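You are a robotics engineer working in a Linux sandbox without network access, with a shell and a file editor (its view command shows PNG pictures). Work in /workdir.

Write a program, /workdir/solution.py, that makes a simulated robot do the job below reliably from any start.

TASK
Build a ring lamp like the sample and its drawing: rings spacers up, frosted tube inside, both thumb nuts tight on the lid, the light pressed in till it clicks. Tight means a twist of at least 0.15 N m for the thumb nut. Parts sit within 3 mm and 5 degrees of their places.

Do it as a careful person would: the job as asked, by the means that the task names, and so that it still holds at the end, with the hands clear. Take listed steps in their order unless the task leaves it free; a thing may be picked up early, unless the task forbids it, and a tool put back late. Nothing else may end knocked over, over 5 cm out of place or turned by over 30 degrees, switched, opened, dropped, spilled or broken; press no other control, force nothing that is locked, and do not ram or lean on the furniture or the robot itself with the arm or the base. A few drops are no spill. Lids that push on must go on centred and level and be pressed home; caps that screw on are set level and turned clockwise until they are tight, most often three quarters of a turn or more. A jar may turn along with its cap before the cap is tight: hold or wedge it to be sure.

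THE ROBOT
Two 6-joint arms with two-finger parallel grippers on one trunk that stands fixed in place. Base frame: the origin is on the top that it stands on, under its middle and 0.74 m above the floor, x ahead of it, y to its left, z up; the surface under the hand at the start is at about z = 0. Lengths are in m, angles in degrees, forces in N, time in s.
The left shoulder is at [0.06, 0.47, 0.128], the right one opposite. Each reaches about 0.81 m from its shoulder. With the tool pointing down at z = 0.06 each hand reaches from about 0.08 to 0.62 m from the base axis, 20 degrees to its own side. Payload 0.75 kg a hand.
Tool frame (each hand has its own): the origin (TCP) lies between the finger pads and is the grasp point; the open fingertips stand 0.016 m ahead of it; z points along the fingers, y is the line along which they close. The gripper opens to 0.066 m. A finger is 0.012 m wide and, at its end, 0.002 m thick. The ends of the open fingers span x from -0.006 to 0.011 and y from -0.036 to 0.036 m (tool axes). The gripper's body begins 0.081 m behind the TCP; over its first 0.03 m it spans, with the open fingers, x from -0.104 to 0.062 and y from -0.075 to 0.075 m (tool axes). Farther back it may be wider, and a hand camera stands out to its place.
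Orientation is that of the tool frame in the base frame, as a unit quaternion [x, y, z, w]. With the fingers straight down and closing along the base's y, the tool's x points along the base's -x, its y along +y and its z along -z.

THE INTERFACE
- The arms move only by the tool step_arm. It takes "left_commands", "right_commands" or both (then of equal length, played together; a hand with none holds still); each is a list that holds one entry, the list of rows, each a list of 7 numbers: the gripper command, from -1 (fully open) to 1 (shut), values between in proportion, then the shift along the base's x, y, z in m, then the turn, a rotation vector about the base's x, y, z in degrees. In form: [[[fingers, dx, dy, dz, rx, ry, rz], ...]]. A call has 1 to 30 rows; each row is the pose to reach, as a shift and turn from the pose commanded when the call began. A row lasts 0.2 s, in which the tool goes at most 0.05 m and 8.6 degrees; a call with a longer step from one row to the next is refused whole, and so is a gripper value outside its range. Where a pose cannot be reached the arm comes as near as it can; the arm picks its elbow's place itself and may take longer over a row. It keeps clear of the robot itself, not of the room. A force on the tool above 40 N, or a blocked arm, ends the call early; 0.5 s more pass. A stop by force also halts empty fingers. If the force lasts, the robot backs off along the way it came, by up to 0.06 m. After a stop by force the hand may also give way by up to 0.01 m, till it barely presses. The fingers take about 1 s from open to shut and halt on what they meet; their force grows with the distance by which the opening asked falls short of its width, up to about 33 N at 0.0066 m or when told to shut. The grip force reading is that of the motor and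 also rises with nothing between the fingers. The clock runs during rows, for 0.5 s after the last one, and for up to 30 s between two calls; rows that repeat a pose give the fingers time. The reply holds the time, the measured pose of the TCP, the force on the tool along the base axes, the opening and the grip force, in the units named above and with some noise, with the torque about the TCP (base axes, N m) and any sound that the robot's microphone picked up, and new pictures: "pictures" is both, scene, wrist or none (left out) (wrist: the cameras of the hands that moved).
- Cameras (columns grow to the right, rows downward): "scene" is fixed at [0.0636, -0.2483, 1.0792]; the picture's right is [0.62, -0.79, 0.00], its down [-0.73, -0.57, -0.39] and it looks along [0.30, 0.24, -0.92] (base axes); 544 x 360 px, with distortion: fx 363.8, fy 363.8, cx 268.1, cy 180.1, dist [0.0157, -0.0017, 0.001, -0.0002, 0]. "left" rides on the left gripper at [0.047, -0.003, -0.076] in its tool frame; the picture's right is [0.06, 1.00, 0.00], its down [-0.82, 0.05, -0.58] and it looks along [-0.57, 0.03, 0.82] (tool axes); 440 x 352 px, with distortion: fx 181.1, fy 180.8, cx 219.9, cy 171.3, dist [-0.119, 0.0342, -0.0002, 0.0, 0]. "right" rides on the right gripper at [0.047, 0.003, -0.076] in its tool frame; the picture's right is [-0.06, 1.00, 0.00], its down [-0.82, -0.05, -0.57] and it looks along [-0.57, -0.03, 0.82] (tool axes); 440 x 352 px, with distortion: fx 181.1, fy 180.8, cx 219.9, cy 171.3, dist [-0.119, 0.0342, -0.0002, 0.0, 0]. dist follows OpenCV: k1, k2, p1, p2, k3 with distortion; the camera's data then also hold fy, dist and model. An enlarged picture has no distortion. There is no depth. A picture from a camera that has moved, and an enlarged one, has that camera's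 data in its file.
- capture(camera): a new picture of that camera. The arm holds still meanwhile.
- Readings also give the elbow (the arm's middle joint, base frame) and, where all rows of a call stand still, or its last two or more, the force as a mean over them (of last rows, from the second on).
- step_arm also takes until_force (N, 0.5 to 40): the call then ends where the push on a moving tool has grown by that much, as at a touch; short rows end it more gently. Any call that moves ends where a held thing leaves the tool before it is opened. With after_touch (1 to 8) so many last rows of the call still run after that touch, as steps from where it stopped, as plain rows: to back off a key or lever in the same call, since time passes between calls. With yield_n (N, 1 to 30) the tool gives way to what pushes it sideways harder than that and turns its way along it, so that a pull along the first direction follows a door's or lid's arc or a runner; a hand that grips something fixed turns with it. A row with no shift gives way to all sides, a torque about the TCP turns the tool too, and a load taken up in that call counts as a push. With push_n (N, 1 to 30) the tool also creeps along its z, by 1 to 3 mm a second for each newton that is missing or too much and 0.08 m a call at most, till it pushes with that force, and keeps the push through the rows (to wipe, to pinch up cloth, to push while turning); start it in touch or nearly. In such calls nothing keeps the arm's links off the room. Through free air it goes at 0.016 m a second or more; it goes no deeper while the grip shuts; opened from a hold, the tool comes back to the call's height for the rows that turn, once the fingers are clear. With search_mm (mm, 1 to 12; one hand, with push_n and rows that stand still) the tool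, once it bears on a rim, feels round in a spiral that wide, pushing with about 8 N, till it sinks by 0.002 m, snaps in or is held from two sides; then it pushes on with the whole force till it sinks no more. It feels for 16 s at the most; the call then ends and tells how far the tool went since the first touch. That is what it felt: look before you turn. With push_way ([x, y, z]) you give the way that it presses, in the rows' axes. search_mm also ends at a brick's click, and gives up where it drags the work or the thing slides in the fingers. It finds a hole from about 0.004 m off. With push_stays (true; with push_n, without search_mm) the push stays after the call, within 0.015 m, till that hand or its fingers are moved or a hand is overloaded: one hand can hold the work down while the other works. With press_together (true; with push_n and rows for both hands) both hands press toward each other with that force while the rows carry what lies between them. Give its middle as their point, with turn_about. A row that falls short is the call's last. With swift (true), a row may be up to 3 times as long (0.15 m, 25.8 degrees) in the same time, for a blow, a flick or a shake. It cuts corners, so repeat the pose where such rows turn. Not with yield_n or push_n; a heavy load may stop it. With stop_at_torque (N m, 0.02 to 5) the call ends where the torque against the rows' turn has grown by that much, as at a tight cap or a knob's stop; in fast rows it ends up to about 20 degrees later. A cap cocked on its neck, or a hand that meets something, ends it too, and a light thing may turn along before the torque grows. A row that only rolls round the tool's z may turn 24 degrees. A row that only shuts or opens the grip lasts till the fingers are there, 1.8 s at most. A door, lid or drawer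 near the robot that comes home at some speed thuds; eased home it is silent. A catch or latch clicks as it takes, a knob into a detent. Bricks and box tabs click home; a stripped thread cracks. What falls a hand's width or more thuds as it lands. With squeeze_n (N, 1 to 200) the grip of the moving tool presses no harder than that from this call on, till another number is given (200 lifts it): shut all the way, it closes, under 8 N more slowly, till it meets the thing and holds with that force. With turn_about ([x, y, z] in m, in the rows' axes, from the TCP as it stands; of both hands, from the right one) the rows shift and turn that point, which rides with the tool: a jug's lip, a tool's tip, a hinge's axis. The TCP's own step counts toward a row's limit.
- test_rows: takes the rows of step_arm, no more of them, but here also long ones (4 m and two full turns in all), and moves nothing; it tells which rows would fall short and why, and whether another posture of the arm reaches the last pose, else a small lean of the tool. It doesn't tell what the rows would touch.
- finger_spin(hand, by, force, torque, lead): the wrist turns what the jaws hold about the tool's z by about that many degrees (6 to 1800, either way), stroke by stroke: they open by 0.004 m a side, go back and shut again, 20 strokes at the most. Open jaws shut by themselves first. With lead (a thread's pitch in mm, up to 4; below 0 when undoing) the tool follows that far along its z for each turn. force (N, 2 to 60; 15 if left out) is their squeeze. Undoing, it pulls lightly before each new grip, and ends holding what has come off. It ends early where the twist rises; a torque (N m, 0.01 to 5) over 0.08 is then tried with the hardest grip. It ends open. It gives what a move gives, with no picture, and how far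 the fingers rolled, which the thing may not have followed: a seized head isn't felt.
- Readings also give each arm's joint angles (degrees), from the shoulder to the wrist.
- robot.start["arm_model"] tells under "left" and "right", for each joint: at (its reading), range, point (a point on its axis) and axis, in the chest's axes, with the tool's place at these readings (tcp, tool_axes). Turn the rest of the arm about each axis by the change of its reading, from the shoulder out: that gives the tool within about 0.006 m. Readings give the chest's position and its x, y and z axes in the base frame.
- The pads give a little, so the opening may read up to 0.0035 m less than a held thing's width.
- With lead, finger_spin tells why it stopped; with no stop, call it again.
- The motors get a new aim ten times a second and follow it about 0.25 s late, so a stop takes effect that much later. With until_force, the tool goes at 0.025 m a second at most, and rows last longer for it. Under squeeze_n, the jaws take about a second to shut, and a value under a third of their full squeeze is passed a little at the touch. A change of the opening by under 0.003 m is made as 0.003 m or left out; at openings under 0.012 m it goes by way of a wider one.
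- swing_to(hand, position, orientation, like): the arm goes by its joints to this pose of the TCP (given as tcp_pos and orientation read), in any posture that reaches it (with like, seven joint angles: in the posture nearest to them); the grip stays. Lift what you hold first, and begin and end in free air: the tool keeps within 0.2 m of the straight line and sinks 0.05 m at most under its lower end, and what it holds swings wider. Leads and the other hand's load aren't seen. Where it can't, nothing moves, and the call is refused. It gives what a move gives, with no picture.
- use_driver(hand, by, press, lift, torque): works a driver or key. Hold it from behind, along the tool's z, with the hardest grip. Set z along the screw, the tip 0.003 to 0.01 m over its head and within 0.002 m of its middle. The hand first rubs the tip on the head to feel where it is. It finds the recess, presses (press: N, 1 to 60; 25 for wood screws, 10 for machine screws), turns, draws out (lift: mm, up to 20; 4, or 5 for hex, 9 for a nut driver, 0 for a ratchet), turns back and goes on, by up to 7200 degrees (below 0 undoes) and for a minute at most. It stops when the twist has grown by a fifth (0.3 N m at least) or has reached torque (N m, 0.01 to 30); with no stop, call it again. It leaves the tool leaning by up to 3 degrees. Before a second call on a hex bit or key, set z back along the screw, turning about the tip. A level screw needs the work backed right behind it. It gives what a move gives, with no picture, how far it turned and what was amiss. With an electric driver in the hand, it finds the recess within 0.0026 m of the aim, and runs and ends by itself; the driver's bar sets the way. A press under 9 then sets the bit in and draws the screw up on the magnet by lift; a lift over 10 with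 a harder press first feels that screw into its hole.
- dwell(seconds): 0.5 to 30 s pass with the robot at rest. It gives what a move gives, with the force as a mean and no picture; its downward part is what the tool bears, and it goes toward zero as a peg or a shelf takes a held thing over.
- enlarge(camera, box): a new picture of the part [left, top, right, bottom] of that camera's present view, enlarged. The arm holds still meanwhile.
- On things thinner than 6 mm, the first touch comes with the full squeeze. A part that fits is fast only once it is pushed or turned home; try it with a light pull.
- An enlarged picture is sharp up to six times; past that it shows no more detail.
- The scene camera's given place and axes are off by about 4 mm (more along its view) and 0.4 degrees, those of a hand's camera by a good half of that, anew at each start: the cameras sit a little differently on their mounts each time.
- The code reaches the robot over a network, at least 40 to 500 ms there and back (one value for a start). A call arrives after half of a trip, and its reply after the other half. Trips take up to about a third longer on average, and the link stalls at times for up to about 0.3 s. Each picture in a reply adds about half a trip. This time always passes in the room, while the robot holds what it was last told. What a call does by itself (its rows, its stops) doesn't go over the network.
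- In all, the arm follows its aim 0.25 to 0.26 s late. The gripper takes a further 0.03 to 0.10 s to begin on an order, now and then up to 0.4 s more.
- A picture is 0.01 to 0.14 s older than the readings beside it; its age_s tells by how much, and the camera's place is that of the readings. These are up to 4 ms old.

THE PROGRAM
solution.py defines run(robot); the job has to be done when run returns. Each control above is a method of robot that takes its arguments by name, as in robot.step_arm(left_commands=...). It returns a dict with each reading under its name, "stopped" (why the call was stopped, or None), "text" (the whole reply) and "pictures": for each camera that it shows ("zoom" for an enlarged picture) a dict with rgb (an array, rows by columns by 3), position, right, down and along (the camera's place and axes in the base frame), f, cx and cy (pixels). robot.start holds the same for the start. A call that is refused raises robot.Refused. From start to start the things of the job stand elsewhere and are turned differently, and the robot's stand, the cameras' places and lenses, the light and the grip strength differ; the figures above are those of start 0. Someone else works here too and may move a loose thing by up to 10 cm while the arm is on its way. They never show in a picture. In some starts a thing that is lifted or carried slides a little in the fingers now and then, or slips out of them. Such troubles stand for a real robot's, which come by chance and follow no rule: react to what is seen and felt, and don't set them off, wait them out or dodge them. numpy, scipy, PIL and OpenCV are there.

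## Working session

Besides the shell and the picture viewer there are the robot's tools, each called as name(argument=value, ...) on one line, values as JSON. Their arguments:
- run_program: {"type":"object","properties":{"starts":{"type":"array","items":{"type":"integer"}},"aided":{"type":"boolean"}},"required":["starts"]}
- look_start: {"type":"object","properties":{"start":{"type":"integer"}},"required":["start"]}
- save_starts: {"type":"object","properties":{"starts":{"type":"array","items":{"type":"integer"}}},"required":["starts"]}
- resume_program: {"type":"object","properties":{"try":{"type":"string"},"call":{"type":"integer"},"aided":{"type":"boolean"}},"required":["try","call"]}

Start 0 reads:
time: 0.0
left_tcp_pos: [0.3357, 0.1086, 0.2163]
left_orientation: [0.004, 1.0, 0.009, -0.007]
left_wrist_force: [-1.0, 0.3, 0.0]
left_moment: [-0.04, 0.01, -0.03]
left_gripper_width: 0.066
left_grip_force: 0.1
left_joint angles: [52.6, 20.4, 0.0, 64.4, 0.0, 96.6, 52.2]
left_elbow: [0.1569, 0.343, 0.389]
right_tcp_pos: [0.2946, -0.196, 0.3046]
right_orientation: [-0.002, 1.0, -0.006, -0.006]
right_wrist_force: [0.0, 0.6, 0.4]
right_moment: [-0.03, 0.0, -0.02]
right_gripper_width: 0.066
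right_grip_force: 0.2
right_joint angles: [49.4, 3.0, 0.0, 71.6, 0.2, 106.4, 49.1]
right_elbow: [0.1089, -0.413, 0.4251]
chest position: [-0.0001, -0.0002, 0.1281]
chest axes: [[1.0, -0.0002, 0.0], [0.0002, 1.0, 0.0], [0.0, 0.0, 1.0]]
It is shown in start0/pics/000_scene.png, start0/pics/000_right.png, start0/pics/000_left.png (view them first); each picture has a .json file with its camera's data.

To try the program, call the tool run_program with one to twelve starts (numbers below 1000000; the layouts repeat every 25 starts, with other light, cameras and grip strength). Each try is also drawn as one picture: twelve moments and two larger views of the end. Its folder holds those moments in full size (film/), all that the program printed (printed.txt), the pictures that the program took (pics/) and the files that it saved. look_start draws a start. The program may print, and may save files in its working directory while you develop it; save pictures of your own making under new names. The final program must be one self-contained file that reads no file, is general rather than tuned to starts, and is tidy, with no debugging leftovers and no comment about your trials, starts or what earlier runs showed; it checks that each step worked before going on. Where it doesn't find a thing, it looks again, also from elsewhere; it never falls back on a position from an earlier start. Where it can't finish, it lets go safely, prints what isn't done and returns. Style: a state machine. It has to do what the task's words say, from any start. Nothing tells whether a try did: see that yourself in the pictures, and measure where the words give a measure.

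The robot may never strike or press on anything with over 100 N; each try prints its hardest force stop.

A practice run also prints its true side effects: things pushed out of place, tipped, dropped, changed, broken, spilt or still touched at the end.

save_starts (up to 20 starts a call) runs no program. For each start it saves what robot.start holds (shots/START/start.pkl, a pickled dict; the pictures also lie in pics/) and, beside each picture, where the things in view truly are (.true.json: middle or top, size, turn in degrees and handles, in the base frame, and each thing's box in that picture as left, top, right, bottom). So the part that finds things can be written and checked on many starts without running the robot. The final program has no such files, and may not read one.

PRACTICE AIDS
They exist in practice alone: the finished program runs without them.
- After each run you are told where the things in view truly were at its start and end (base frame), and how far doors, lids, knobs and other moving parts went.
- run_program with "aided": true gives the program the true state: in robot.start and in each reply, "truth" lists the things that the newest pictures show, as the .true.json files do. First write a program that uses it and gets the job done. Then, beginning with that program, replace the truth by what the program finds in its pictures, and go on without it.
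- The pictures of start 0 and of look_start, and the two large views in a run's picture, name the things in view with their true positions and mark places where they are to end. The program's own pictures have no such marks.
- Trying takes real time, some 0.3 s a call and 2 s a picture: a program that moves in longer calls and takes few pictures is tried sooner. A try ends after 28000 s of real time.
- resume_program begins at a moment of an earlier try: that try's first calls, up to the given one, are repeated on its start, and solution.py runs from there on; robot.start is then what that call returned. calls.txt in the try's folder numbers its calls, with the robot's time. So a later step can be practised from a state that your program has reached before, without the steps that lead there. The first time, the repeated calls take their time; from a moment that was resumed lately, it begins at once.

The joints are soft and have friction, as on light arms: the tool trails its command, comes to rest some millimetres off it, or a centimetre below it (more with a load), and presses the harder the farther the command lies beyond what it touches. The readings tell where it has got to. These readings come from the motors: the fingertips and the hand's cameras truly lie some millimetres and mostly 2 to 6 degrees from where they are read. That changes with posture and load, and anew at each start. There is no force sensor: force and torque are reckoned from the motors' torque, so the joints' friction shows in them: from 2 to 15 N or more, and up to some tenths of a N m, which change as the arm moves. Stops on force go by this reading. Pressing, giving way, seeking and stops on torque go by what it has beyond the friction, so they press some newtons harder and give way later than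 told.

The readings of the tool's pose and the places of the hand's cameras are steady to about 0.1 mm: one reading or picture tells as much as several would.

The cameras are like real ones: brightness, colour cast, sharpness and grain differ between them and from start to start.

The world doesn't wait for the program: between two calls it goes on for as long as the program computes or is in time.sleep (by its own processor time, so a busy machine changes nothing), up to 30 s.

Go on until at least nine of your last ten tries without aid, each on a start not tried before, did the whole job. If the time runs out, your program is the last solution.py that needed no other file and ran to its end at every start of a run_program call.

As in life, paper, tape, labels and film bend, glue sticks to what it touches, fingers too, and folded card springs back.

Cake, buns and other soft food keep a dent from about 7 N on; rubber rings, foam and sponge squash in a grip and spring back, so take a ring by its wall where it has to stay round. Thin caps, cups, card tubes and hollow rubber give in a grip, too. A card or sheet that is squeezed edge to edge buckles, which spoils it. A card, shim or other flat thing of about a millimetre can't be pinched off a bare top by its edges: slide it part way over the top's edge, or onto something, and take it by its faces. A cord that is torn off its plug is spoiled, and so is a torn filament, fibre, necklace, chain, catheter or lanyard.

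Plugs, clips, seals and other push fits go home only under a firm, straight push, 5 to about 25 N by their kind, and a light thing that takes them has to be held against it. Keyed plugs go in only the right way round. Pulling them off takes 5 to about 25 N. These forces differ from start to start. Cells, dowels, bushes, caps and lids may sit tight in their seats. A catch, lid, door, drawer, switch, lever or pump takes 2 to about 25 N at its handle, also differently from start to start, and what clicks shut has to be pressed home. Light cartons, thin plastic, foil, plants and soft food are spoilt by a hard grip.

```bash
cd /workdir; ls -laR . | head -50; cat start0/pics/*.json; nproc; free -g; python3 -c "import numpy, scipy, cv2, PIL; print(numpy.__version__, scipy.__version__, cv2.__version__, PIL.__version__)"
```

```text
.:
total 16
drwxr-xr-x  4 agent agent 4096 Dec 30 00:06 .
drwxr-xr-x 22 root  root  4096 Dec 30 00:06 ..
drwxr-xr-x  2 agent agent 4096 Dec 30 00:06 pics
drwxr-xr-x  3 agent agent 4096 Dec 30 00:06 start0

./pics:
total 8
drwxr-xr-x 2 agent agent 4096 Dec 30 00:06 .
drwxr-xr-x 4 agent agent 4096 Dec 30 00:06 ..

./start0:
total 12
drwxr-xr-x 3 agent agent 4096 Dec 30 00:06 .
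drwxr-xr-x 4 agent agent 4096 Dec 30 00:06 ..
drwxr-xr-x 2 agent agent 4096 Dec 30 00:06 pics

./start0/pics:
total 720
drwxr-xr-x 2 agent agent   4096 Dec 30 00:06 .
drwxr-xr-x 3 agent agent   4096 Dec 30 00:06 ..
-rw-r--r-- 1 agent agent    271 Jan  1  1970 000_left.json
-rw-r--r-- 1 agent agent 244258 Jan  1  1970 000_left.png
-rw-r--r-- 1 agent agent    276 Jan  1  1970 000_right.json
-rw-r--r-- 1 agent agent 199895 Jan  1  1970 000_right.png
-rw-r--r-- 1 agent agent    277 Jan  1  1970 000_scene.json
-rw-r--r-- 1 agent agent 267864 Jan  1  1970 000_scene.png
{"position": [0.2899, 0.104, 0.2926], "right": [-0.0527, 0.9984, 0.0182], "down": [0.8244, 0.0332, 0.565], "along": [0.5635, 0.0447, -0.8249], "f": 181.1, "cx": 219.9, "cy": 171.3, "fy": 180.8, "dist": [-0.119, 0.0342, -0.0002, 0.0, 0], "model": "radial", "age_s": 0.124}{"position": [0.2485, -0.1937, 0.3811], "right": [0.0557, 0.9984, -0.0132], "down": [0.8237, -0.0384, 0.5657], "along": [0.5642, -0.0423, -0.8246], "f": 181.1, "cx": 219.9, "cy": 171.3, "fy": 180.8, "dist": [-0.119, 0.0342, -0.0002, 0.0, 0], "model": "radial", "age_s": 0.133}{"position": [0.0636, -0.2483, 1.0792], "right": [0.6184, -0.7858, 0.0], "down": [-0.7251, -0.5706, -0.3855], "along": [0.3029, 0.2384, -0.9227], "f": 363.8, "cx": 268.1, "cy": 180.1, "fy": 363.8, "dist": [0.0157, -0.0017, 0.001, -0.0002, 0], "model": "radial", "age_s": 0.111}2
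               total        used        free      shared  buff/cache   available
Mem:               3           0           3           0           0           3
Swap:              0           0           0
2.3.5 1.16.1 4.12.0 12.3.0
```

View /workdir/start0/pics/000_scene.png

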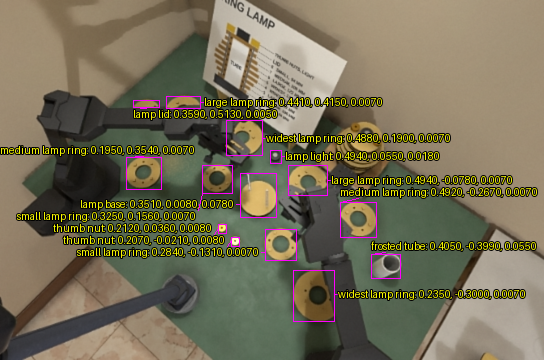

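View /workdir/start0/pics/000_right.png

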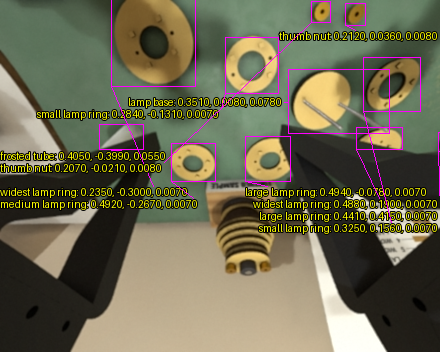

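View /workdir/start0/pics/000_left.png

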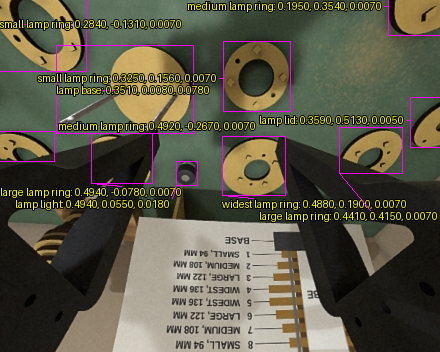

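save_starts(starts=[0,1,2,3,4,5,6,7,8,9,10,11])

```text
shots/0: start.pkl, pics/000_scene.true.json, pics/000_right.true.json, pics/000_left.true.json
shots/1: start.pkl, pics/000_scene.true.json, pics/000_right.true.json, pics/000_left.true.json
shots/2: start.pkl, pics/000_scene.true.json, pics/000_right.true.json, pics/000_left.true.json
shots/3: start.pkl, pics/000_scene.true.json, pics/000_right.true.json, pics/000_left.true.json
shots/4: start.pkl, pics/000_scene.true.json, pics/000_right.true.json, pics/000_left.true.json
shots/5: start.pkl, pics/000_scene.true.json, pics/000_right.true.json, pics/000_left.true.json
shots/6: start.pkl, pics/000_scene.true.json, pics/000_right.true.json, pics/000_left.true.json
shots/7: start.pkl, pics/000_scene.true.json, pics/000_right.true.json, pics/000_left.true.json
shots/8: start.pkl, pics/000_scene.true.json, pics/000_right.true.json, pics/000_left.true.json
shots/9: start.pkl, pics/000_scene.true.json, pics/000_right.true.json, pics/000_left.true.json
shots/10: start.pkl, pics/000_scene.true.json, pics/000_right.true.json, pics/000_left.true.json
shots/11: start.pkl, pics/000_scene.true.json, pics/000_right.true.json, pics/000_left.true.json
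```

look_start(start=1)

```text
time: 0.0
left_tcp_pos: [0.3313, 0.1215, 0.2169]
left_orientation: [0.003, 1.0, 0.009, -0.006]
left_wrist_force: [0.5, 0.9, -0.6]
left_moment: [-0.05, -0.04, 0.01]
left_gripper_width: 0.0659
left_grip_force: 0.0
left_joint angles: [52.1, 17.5, 0.0, 68.7, 0.0, 95.2, 51.7]
left_elbow: [0.1501, 0.3539, 0.3959]
right_tcp_pos: [0.296, -0.1935, 0.2601]
right_orientation: [-0.002, 1.0, -0.007, -0.007]
right_wrist_force: [-0.9, -0.7, -0.7]
right_moment: [-0.01, 0.01, 0.0]
right_gripper_width: 0.0659
right_grip_force: 0.1
right_joint angles: [49.5, 1.9, 0.0, 81.6, 0.1, 97.7, 49.2]
right_elbow: [0.1048, -0.4169, 0.426]
chest position: [0.0, 0.0, 0.1279]
chest axes: [[1.0, -0.0002, 0.0], [0.0002, 1.0, 0.0], [0.0, 0.0, 1.0]]
pictures: runs/002_start1/pics/000_scene.png, runs/002_start1/pics/000_right.png, runs/002_start1/pics/000_left.png
```

```bash
cd /workdir; ls -R shots/0 runs; cat shots/0/pics/000_scene.true.json; python3 -c "
import pickle
d=pickle.load(open('shots/0/start.pkl','rb'))
for k,v in d.items():
    if k=='pictures':
        for c,p in v.items(): print(c,{a:(b if a!='rgb' else b.shape) for a,b in p.items()})
    else: print(k,v)
"
```

```text
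runs:
002_start1

runs/002_start1:
pics

runs/002_start1/pics:
000_left.json
000_left.png
000_right.json
000_right.png
000_scene.json
000_scene.png

shots/0:
pics
start.pkl

shots/0/pics:
000_left.json
000_left.png
000_left.true.json
000_right.json
000_right.png
000_right.true.json
000_scene.json
000_scene.png
000_scene.true.json
{"time_s": 0.0, "things": [{"name": "lamp base", "centre": [0.351, 0.008, 0.078], "size": [0.112, 0.112, 0.156], "yaw": -94.0, "tilt": 0, "foot_top_z": [0.0, 0.156], "box": [240, 173, 276, 217]}, {"name": "frosted tube", "centre": [0.405, -0.399, 0.055], "size": [0.048, 0.048, 0.11], "yaw": -106.0, "tilt": 0, "foot_top_z": [0.0, 0.11], "box": [371, 254, 400, 278]}, {"name": "lamp lid", "centre": [0.359, 0.513, 0.005], "size": [0.093, 0.093, 0.009], "yaw": -17.0, "tilt": 0, "foot_top_z": [0.0, 0.009], "box": [133, 100, 159, 107]}, {"name": "small lamp ring", "centre": [0.284, -0.131, 0.007], "size": [0.093, 0.093, 0.014], "yaw": -70.0, "tilt": 0, "foot_top_z": [0.0, 0.014], "box": [265, 229, 296, 260]}, {"name": "medium lamp ring", "centre": [0.195, 0.354, 0.007], "size": [0.107, 0.107, 0.014], "yaw": -135.0, "tilt": 0, "foot_top_z": [0.0, 0.014], "box": [126, 157, 161, 189]}, {"name": "large lamp ring", "centre": [0.494, -0.078, 0.007], "size": [0.121, 0.121, 0.014], "yaw": -90.0, "tilt": 0, "foot_top_z": [0.0, 0.014], "box": [288, 165, 327, 195]}, {"name": "widest lamp ring", "centre": [0.488, 0.19, 0.007], "size": [0.135, 0.135, 0.014], "yaw": -8.0, "tilt": 0, "foot_top_z": [0.0, 0.014], "box": [226, 120, 262, 155]}, {"name": "widest lamp ring", "centre": [0.235, -0.3, 0.007], "size": [0.135, 0.135, 0.014], "yaw": -71.0, "tilt": 0, "foot_top_z": [0.0, 0.014], "box": [293, 270, 334, 321]}, {"name": "large lamp ring", "centre": [0.441, 0.415, 0.007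], "size": [0.121, 0.121, 0.014], "yaw": -61.0, "tilt": 0, "foot_top_z": [0.0, 0.014], "box": [166, 96, 200, 108]}, {"name": "medium lamp ring", "centre": [0.492, -0.267, 0.007], "size": [0.107, 0.107, 0.014], "yaw": -126.0, "tilt": 0, "foot_top_z": [0.0, 0.014], "box": [340, 202, 376, 237]}, {"name": "small lamp ring", "centre": [0.325, 0.156, 0.007], "size": [0.093, 0.093, 0.014], "yaw": -124.0, "tilt": 0, "foot_top_z": [0.0, 0.014], "box": [202, 165, 232, 193]}, {"name": "thumb nut", "centre": [0.212, 0.036, 0.008], "size": [0.024, 0.024, 0.016], "yaw": -76.0, "tilt": 0, "foot_top_z": [0.0, 0.016], "box": [218, 224, 226, 233]}, {"name": "thumb nut", "centre": [0.207, -0.021, 0.008], "size": [0.024, 0.024, 0.016], "yaw": -113.0, "tilt": 0, "foot_top_z": [0.0, 0.016], "box": [231, 237, 239, 246]}, {"name": "lamp light", "centre": [0.494, 0.055, 0.018], "size": [0.036, 0.036, 0.036], "yaw": -75.0, "tilt": 0, "foot_top_z": [0.0, 0.036], "box": [270, 150, 281, 163]}]}stopped None
text time: 0.0
left_tcp_pos: [0.3357, 0.1086, 0.2163]
left_orientation: [0.004, 1.0, 0.009, -0.007]
left_wrist_force: [-1.0, 0.3, 0.0]
left_moment: [-0.04, 0.01, -0.03]
left_gripper_width: 0.066
left_grip_force: 0.1
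left_joint angles: [52.6, 20.4, 0.0, 64.4, 0.0, 96.6, 52.2]
left_elbow: [0.1569, 0.343, 0.389]
right_tcp_pos: [0.2946, -0.196, 0.3046]
right_orientation: [-0.002, 1.0, -0.006, -0.006]
right_wrist_force: [0.0, 0.6, 0.4]
right_moment: [-0.03, 0.0, -0.02]
right_gripper_width: 0.066
right_grip_force: 0.2
right_joint angles: [49.4, 3.0, 0.0, 71.6, 0.2, 106.4, 49.1]
right_elbow: [0.1089, -0.413, 0.4251]
chest position: [-0.0001, -0.0002, 0.1281]
chest axes: [[1.0, -0.0002, 0.0], [0.0002, 1.0, 0.0], [0.0, 0.0, 1.0]]
time 0.0
left_tcp_pos [0.3357, 0.1086, 0.2163]
left_orientation [0.004, 1.0, 0.009, -0.007]
left_wrist_force [-1.0, 0.3, 0.0]
left_moment [-0.04, 0.01, -0.03]
left_gripper_width 0.066
left_grip_force 0.1
left_joint angles [52.6, 20.4, 0.0, 64.4, 0.0, 96.6, 52.2]
left_elbow [0.1569, 0.343, 0.389]
right_tcp_pos [0.2946, -0.196, 0.3046]
right_orientation [-0.002, 1.0, -0.006, -0.006]
right_wrist_force [0.0, 0.6, 0.4]
right_moment [-0.03, 0.0, -0.02]
right_gripper_width 0.066
right_grip_force 0.2
right_joint angles [49.4, 3.0, 0.0, 71.6, 0.2, 106.4, 49.1]
right_elbow [0.1089, -0.413, 0.4251]
chest position [-0.0001, -0.0002, 0.1281]
chest axes [[1.0, -0.0002, 0.0], [0.0002, 1.0, 0.0], [0.0, 0.0, 1.0]]
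scene {'position': array([ 0.0636, -0.2483,  1.0792]), 'right': array([ 0.6184, -0.7858,  0.    ]), 'down': array([-0.7251, -0.5706, -0.3855]), 'along': array([ 0.3029,  0.2384, -0.9227]), 'f': 363.8, 'cx': 268.1, 'cy': 180.1, 'fy': 363.8, 'dist': array([ 0.0157, -0.0017,  0.001 , -0.0002,  0.    ]), 'model': 'radial', 'age_s': 0.111, 'rgb': (360, 544, 3)}
right {'position': array([ 0.2485, -0.1937,  0.3811]), 'right': array([ 0.0557,  0.9984, -0.0132]), 'down': array([ 0.8237, -0.0384,  0.5657]), 'along': array([ 0.5642, -0.0423, -0.8246]), 'f': 181.1, 'cx': 219.9, 'cy': 171.3, 'fy': 180.8, 'dist': array([-0.119 ,  0.0342, -0.0002,  0.    ,  0.    ]), 'model': 'radial', 'age_s': 0.133, 'rgb': (352, 440, 3)}
left {'position': array([0.2899, 0.104 , 0.2926]), 'right': array([-0.0527,  0.9984,  0.0182]), 'down': array([0.8244, 0.0332, 0.565 ]), 'along': array([ 0.5635,  0.0447, -0.8249]), 'f': 181.1, 'cx': 219.9, 'cy': 171.3, 'fy': 180.8, 'dist': array([-0.119 ,  0.0342, -0.0002,  0.    ,  0.    ]), 'model': 'radial', 'age_s': 0.124, 'rgb': (352, 440, 3)}
arm_model {'left': {'at': [52.64, 20.37, 0.0, 64.38, 0.02, 96.58, 52.21], 'range': [[-175.0, 175.0], [-104.0, 70.0], [0.0, 0.0], [2.0, 178.0], [-175.0, 175.0], [-105.0, 126.0], [-175.0, 175.0]], 'point': [[0.06, 0.47, -0.048], [0.06, 0.47, 0.0], [0.06, 0.47, 0.0], [0.1572, 0.3426, 0.2605], [0.2781, 0.1843, 0.2788], [0.3385, 0.1051, 0.2879], [0.337, 0.107, 0.1832]], 'axis': [[0.0, 0.0, -1.0], [0.7949, 0.6068, 0.0], [0.0, 0.0, 0.0], [0.7949, 0.6068, 0.0], [-0.6042, 0.7916, -0.0914], [0.7949, 0.6067, -0.0004], [0.0144, -0.0183, 0.9997]], 'slides': [False, False, False, False, False, False, False], 'tcp': [0.3357, 0.1088, 0.0883], 'tool_axes': [[-0.9999, 0.0068, 0.0137], [0.007, 0.9998, 0.0182], [-0.0136, 0.0183, -0.9997]]},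 'right': {'at': [49.37, 2.97, 0.0, 71.6, 0.16, 106.44, 49.12], 'range': [[-175.0, 175.0], [-104.0, 70.0], [0.0, 0.0], [2.0, 178.0], [-175.0, 175.0], [-105.0, 126.0], [-175.0, 175.0]], 'point': [[0.06, -0.47, -0.048], [0.06, -0.47, 0.0], [0.06, -0.47, 0.0], [0.1088, -0.4131, 0.2965], [0.2344, -0.2668, 0.3498], [0.2971, -0.1936, 0.3764], [0.2957, -0.1948, 0.2716]], 'axis': [[0.0, 0.0, 1.0], [-0.7589, 0.6512, 0.0], [0.0, 0.0, 0.0], [-0.7589, 0.6512, 0.0], [0.6277, 0.7316, 0.2661], [-0.7594, 0.6506, 0.0027], [-0.0135, -0.0116, -0.9998]], 'slides': [False, False, False, False, False, False, False], 'tcp': [0.2945, -0.1959, 0.1767], 'tool_axes': [[-0.9999, -0.0043, 0.0127], [-0.0045, 0.9999, -0.0116], [-0.0127, -0.0116, -0.9999]]}}
```

View /workdir/runs/002_start1/pics/000_scene.png

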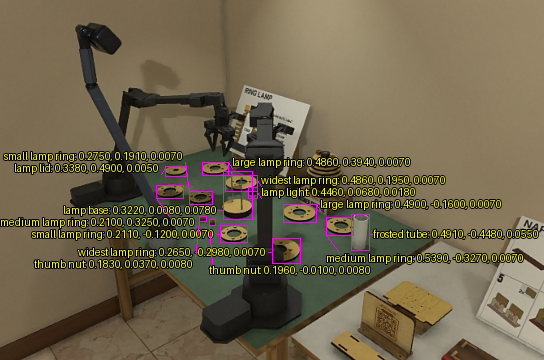

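save_starts(starts=[12,13,14,15,16,17,18,19,20,21,22,23,24])

```text
shots/12: start.pkl, pics/000_scene.true.json, pics/000_right.true.json, pics/000_left.true.json
shots/13: start.pkl, pics/000_scene.true.json, pics/000_right.true.json, pics/000_left.true.json
shots/14: start.pkl, pics/000_scene.true.json, pics/000_right.true.json, pics/000_left.true.json
shots/15: start.pkl, pics/000_scene.true.json, pics/000_right.true.json, pics/000_left.true.json
shots/16: start.pkl, pics/000_scene.true.json, pics/000_right.true.json, pics/000_left.true.json
shots/17: start.pkl, pics/000_scene.true.json, pics/000_right.true.json, pics/000_left.true.json
shots/18: start.pkl, pics/000_scene.true.json, pics/000_right.true.json, pics/000_left.true.json
shots/19: start.pkl, pics/000_scene.true.json, pics/000_right.true.json, pics/000_left.true.json
shots/20: start.pkl, pics/000_scene.true.json, pics/000_right.true.json, pics/000_left.true.json
shots/21: start.pkl, pics/000_scene.true.json, pics/000_right.true.json, pics/000_left.true.json
shots/22: start.pkl, pics/000_scene.true.json, pics/000_right.true.json, pics/000_left.true.json
shots/23: start.pkl, pics/000_scene.true.json, pics/000_right.true.json, pics/000_left.true.json
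shots/24: start.pkl, pics/000_scene.true.json, pics/000_right.true.json, pics/000_left.true.json
```

```bash
cd /workdir; mkdir -p dev out; cat > dev/survey.py <<'E'
import pickle, json, numpy as np, cv2
ims=[]
for s in range(25):
    d=pickle.load(open(f'shots/{s}/start.pkl','rb'))
    p=d['scene'] if 'scene' in d else d['pictures']['scene']
    print(s,p['position'],p['along'],p['f'],p['rgb'].shape,d['left_tcp_pos'],d['right_tcp_pos'], d['arm_model']['left']['point'][1], d['left']['f'], d['left']['rgb'].shape)
    ims.append(cv2.resize(p['rgb'],(544,360)))
for k in range(0,24,12):
    m=np.vstack([np.hstack(ims[k+i*3:k+i*3+3]) for i in range(4)])
    cv2.imwrite(f'out/sc{k}.png',m[:,:,::-1])
E
python3 dev/survey.py
```

```text
Traceback (most recent call last):
  File "/workdir/dev/survey.py", line 6, in <module>
    print(s,p['position'],p['along'],p['f'],p['rgb'].shape,d['left_tcp_pos'],d['right_tcp_pos'], d['arm_model']['left']['point'][1], d['left']['f'], d['left']['rgb'].shape)
                                                                                                                                     ~^^^^^^^^
KeyError: 'left'
```

```bash
cd /workdir; sed -i "s/d\['left'\]/d['pictures']['left']/g" dev/survey.py; python3 dev/survey.py
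```

```text
0 [ 0.0636 -0.2483  1.0792] [ 0.3029  0.2384 -0.9227] 363.8 (360, 544, 3) [0.3357, 0.1086, 0.2163] [0.2946, -0.196, 0.3046] [0.06, 0.47, 0.0] 181.1 (352, 440, 3)
1 [-0.6312 -1.2986  0.8981] [ 0.5845  0.693  -0.4221] 478.9 (360, 544, 3) [0.3313, 0.1215, 0.2169] [0.296, -0.1935, 0.2601] [0.06, 0.47, 0.0] 181.1 (352, 440, 3)
2 [-0.1005  0.03    1.1027] [ 0.4056 -0.0266 -0.9137] 478.9 (360, 544, 3) [0.332, 0.1203, 0.2556] [0.3618, -0.2071, 0.2182] [0.06, 0.47, 0.0] 181.1 (352, 440, 3)
3 [-0.1957 -0.1357  1.4255] [ 0.3544  0.1025 -0.9294] 478.9 (360, 544, 3) [0.2703, 0.1031, 0.2788] [0.304, -0.1797, 0.274] [0.06, 0.47, 0.0] 181.1 (352, 440, 3)
4 [ 0.0198 -0.2283  1.1183] [ 0.3137  0.1692 -0.9343] 364.2 (360, 544, 3) [0.2768, 0.0829, 0.2693] [0.3239, -0.1378, 0.2176] [0.06, 0.47, 0.0] 181.1 (352, 440, 3)
5 [-0.0205  0.2455  1.1892] [ 0.311  -0.175  -0.9342] 381.7 (360, 544, 3) [0.3342, 0.1141, 0.2169] [0.3577, -0.2157, 0.2178] [0.06, 0.47, 0.0] 181.1 (352, 440, 3)
6 [0.048  0.2046 1.1537] [ 0.2504 -0.1461 -0.9571] 447.8 (360, 544, 3) [0.3324, 0.1172, 0.2166] [0.317, -0.1536, 0.2466] [0.06, 0.47, 0.0] 181.1 (352, 440, 3)
7 [-0.0687 -0.2321  1.4817] [ 0.2963  0.1395 -0.9449] 478.9 (360, 544, 3) [0.337, 0.1026, 0.2168] [0.3471, -0.2317, 0.242] [0.06, 0.47, 0.0] 181.1 (352, 440, 3)
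8 [ 0.017  -0.0338  1.1488] [ 0.2393  0.0023 -0.9709] 409.3 (360, 544, 3) [0.3395, 0.0951, 0.2161] [0.3019, -0.1838, 0.271] [0.06, 0.47, 0.0] 181.1 (352, 440, 3)
9 [-0.0438  0.2002  1.0822] [ 0.3797 -0.1715 -0.9091] 461.8 (360, 544, 3) [0.3341, 0.1138, 0.2168] [0.3468, -0.232, 0.2183] [0.06, 0.47, 0.0] 181.1 (352, 440, 3)
10 [-0.1529  0.0477  1.4431] [ 0.3294 -0.0325 -0.9436] 478.9 (360, 544, 3) [0.3365, 0.1064, 0.2169] [0.3239, -0.1403, 0.2719] [0.06, 0.47, 0.0] 181.1 (352, 440, 3)
11 [ 0.084  -0.0767  1.1597] [ 0.1914  0.0283 -0.9811] 387.1 (360, 544, 3) [0.3354, 0.1104, 0.2562] [0.3235, -0.1385, 0.217] [0.06, 0.47, 0.0] 181.1 (352, 440, 3)
12 [ 0.0616 -0.2329  1.1319] [ 0.276   0.1928 -0.9416] 355.7 (360, 544, 3) [0.3311, 0.1215, 0.2167] [0.3087, -0.1701, 0.2479] [0.06, 0.47, 0.0] 181.1 (352, 440, 3)
13 [-0.0676  0.1826  1.1314] [ 0.389  -0.0951 -0.9163] 478.9 (360, 544, 3) [0.3433, 0.0818, 0.2163] [0.322, -0.1433, 0.2174] [0.06, 0.47, 0.0] 181.1 (352, 440, 3)
14 [-0.1227  0.1609  1.4727] [ 0.3146 -0.1022 -0.9437] 478.9 (360, 544, 3) [0.3395, 0.0945, 0.2162] [0.3035, -0.1819, 0.2736] [0.06, 0.47, 0.0] 181.1 (352, 440, 3)
15 [ 0.0478 -0.5784  0.8986] [ 0.3403  0.5347 -0.7735] 363.9 (360, 544, 3) [0.3423, 0.0822, 0.2161] [0.3165, -0.1544, 0.2173] [0.06, 0.47, 0.0] 181.1 (352, 440, 3)
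16 [-0.1289  0.1158  1.4384] [ 0.3161 -0.0282 -0.9483] 478.9 (360, 544, 3) [0.3406, 0.0909, 0.2163] [0.3049, -0.1795, 0.2877] [0.06, 0.47, 0.0] 181.1 (352, 440, 3)
17 [-0.09   -0.1415  1.4517] [ 0.311   0.0755 -0.9474] 478.9 (360, 544, 3) [0.3257, 0.135, 0.2174] [0.3126, -0.1636, 0.2391] [0.06, 0.47, 0.0] 181.1 (352, 440, 3)
18 [0.0415 0.196  1.1603] [ 0.3033 -0.1567 -0.9399] 455.0 (360, 544, 3) [0.3305, 0.125, 0.2169] [0.3563, -0.2169, 0.218] [0.06, 0.47, 0.0] 181.1 (352, 440, 3)
19 [-0.148  -0.0604  1.4663] [ 0.3197  0.0542 -0.946 ] 478.9 (360, 544, 3) [0.3441, 0.0774, 0.2162] [0.3559, -0.2178, 0.2184] [0.06, 0.47, 0.0] 181.1 (352, 440, 3)
20 [ 0.0465 -0.0673  1.1785] [ 0.2306  0.0431 -0.9721] 354.7 (360, 544, 3) [0.337, 0.1035, 0.2166] [0.3287, -0.1251, 0.2172] [0.06, 0.47, 0.0] 181.1 (352, 440, 3)
21 [0.0368 0.2361 1.1586] [ 0.2394 -0.1679 -0.9563] 435.3 (360, 544, 3) [0.33, 0.1248, 0.2173] [0.356, -0.2176, 0.218] [0.06, 0.47, 0.0] 181.1 (352, 440, 3)
22 [-0.4492 -0.9577  1.4137] [ 0.4743  0.5261 -0.7059] 478.9 (360, 544, 3) [0.3365, 0.1033, 0.217] [0.341, -0.2409, 0.2186] [0.06, 0.47, 0.0] 181.1 (352, 440, 3)
23 [0.0577 0.1477 1.1229] [ 0.2476 -0.1018 -0.9635] 464.4 (360, 544, 3) [0.3274, 0.1333, 0.2701] [0.3165, -0.1548, 0.2176] [0.06, 0.47, 0.0] 181.1 (352, 440, 3)
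24 [-0.0756 -0.0111  1.5189] [ 0.2326  0.0203 -0.9724] 478.9 (360, 544, 3) [0.3381, 0.1009, 0.2444] [0.312, -0.1654, 0.2488] [0.06, 0.47, 0.0] 181.1 (352, 440, 3)
```

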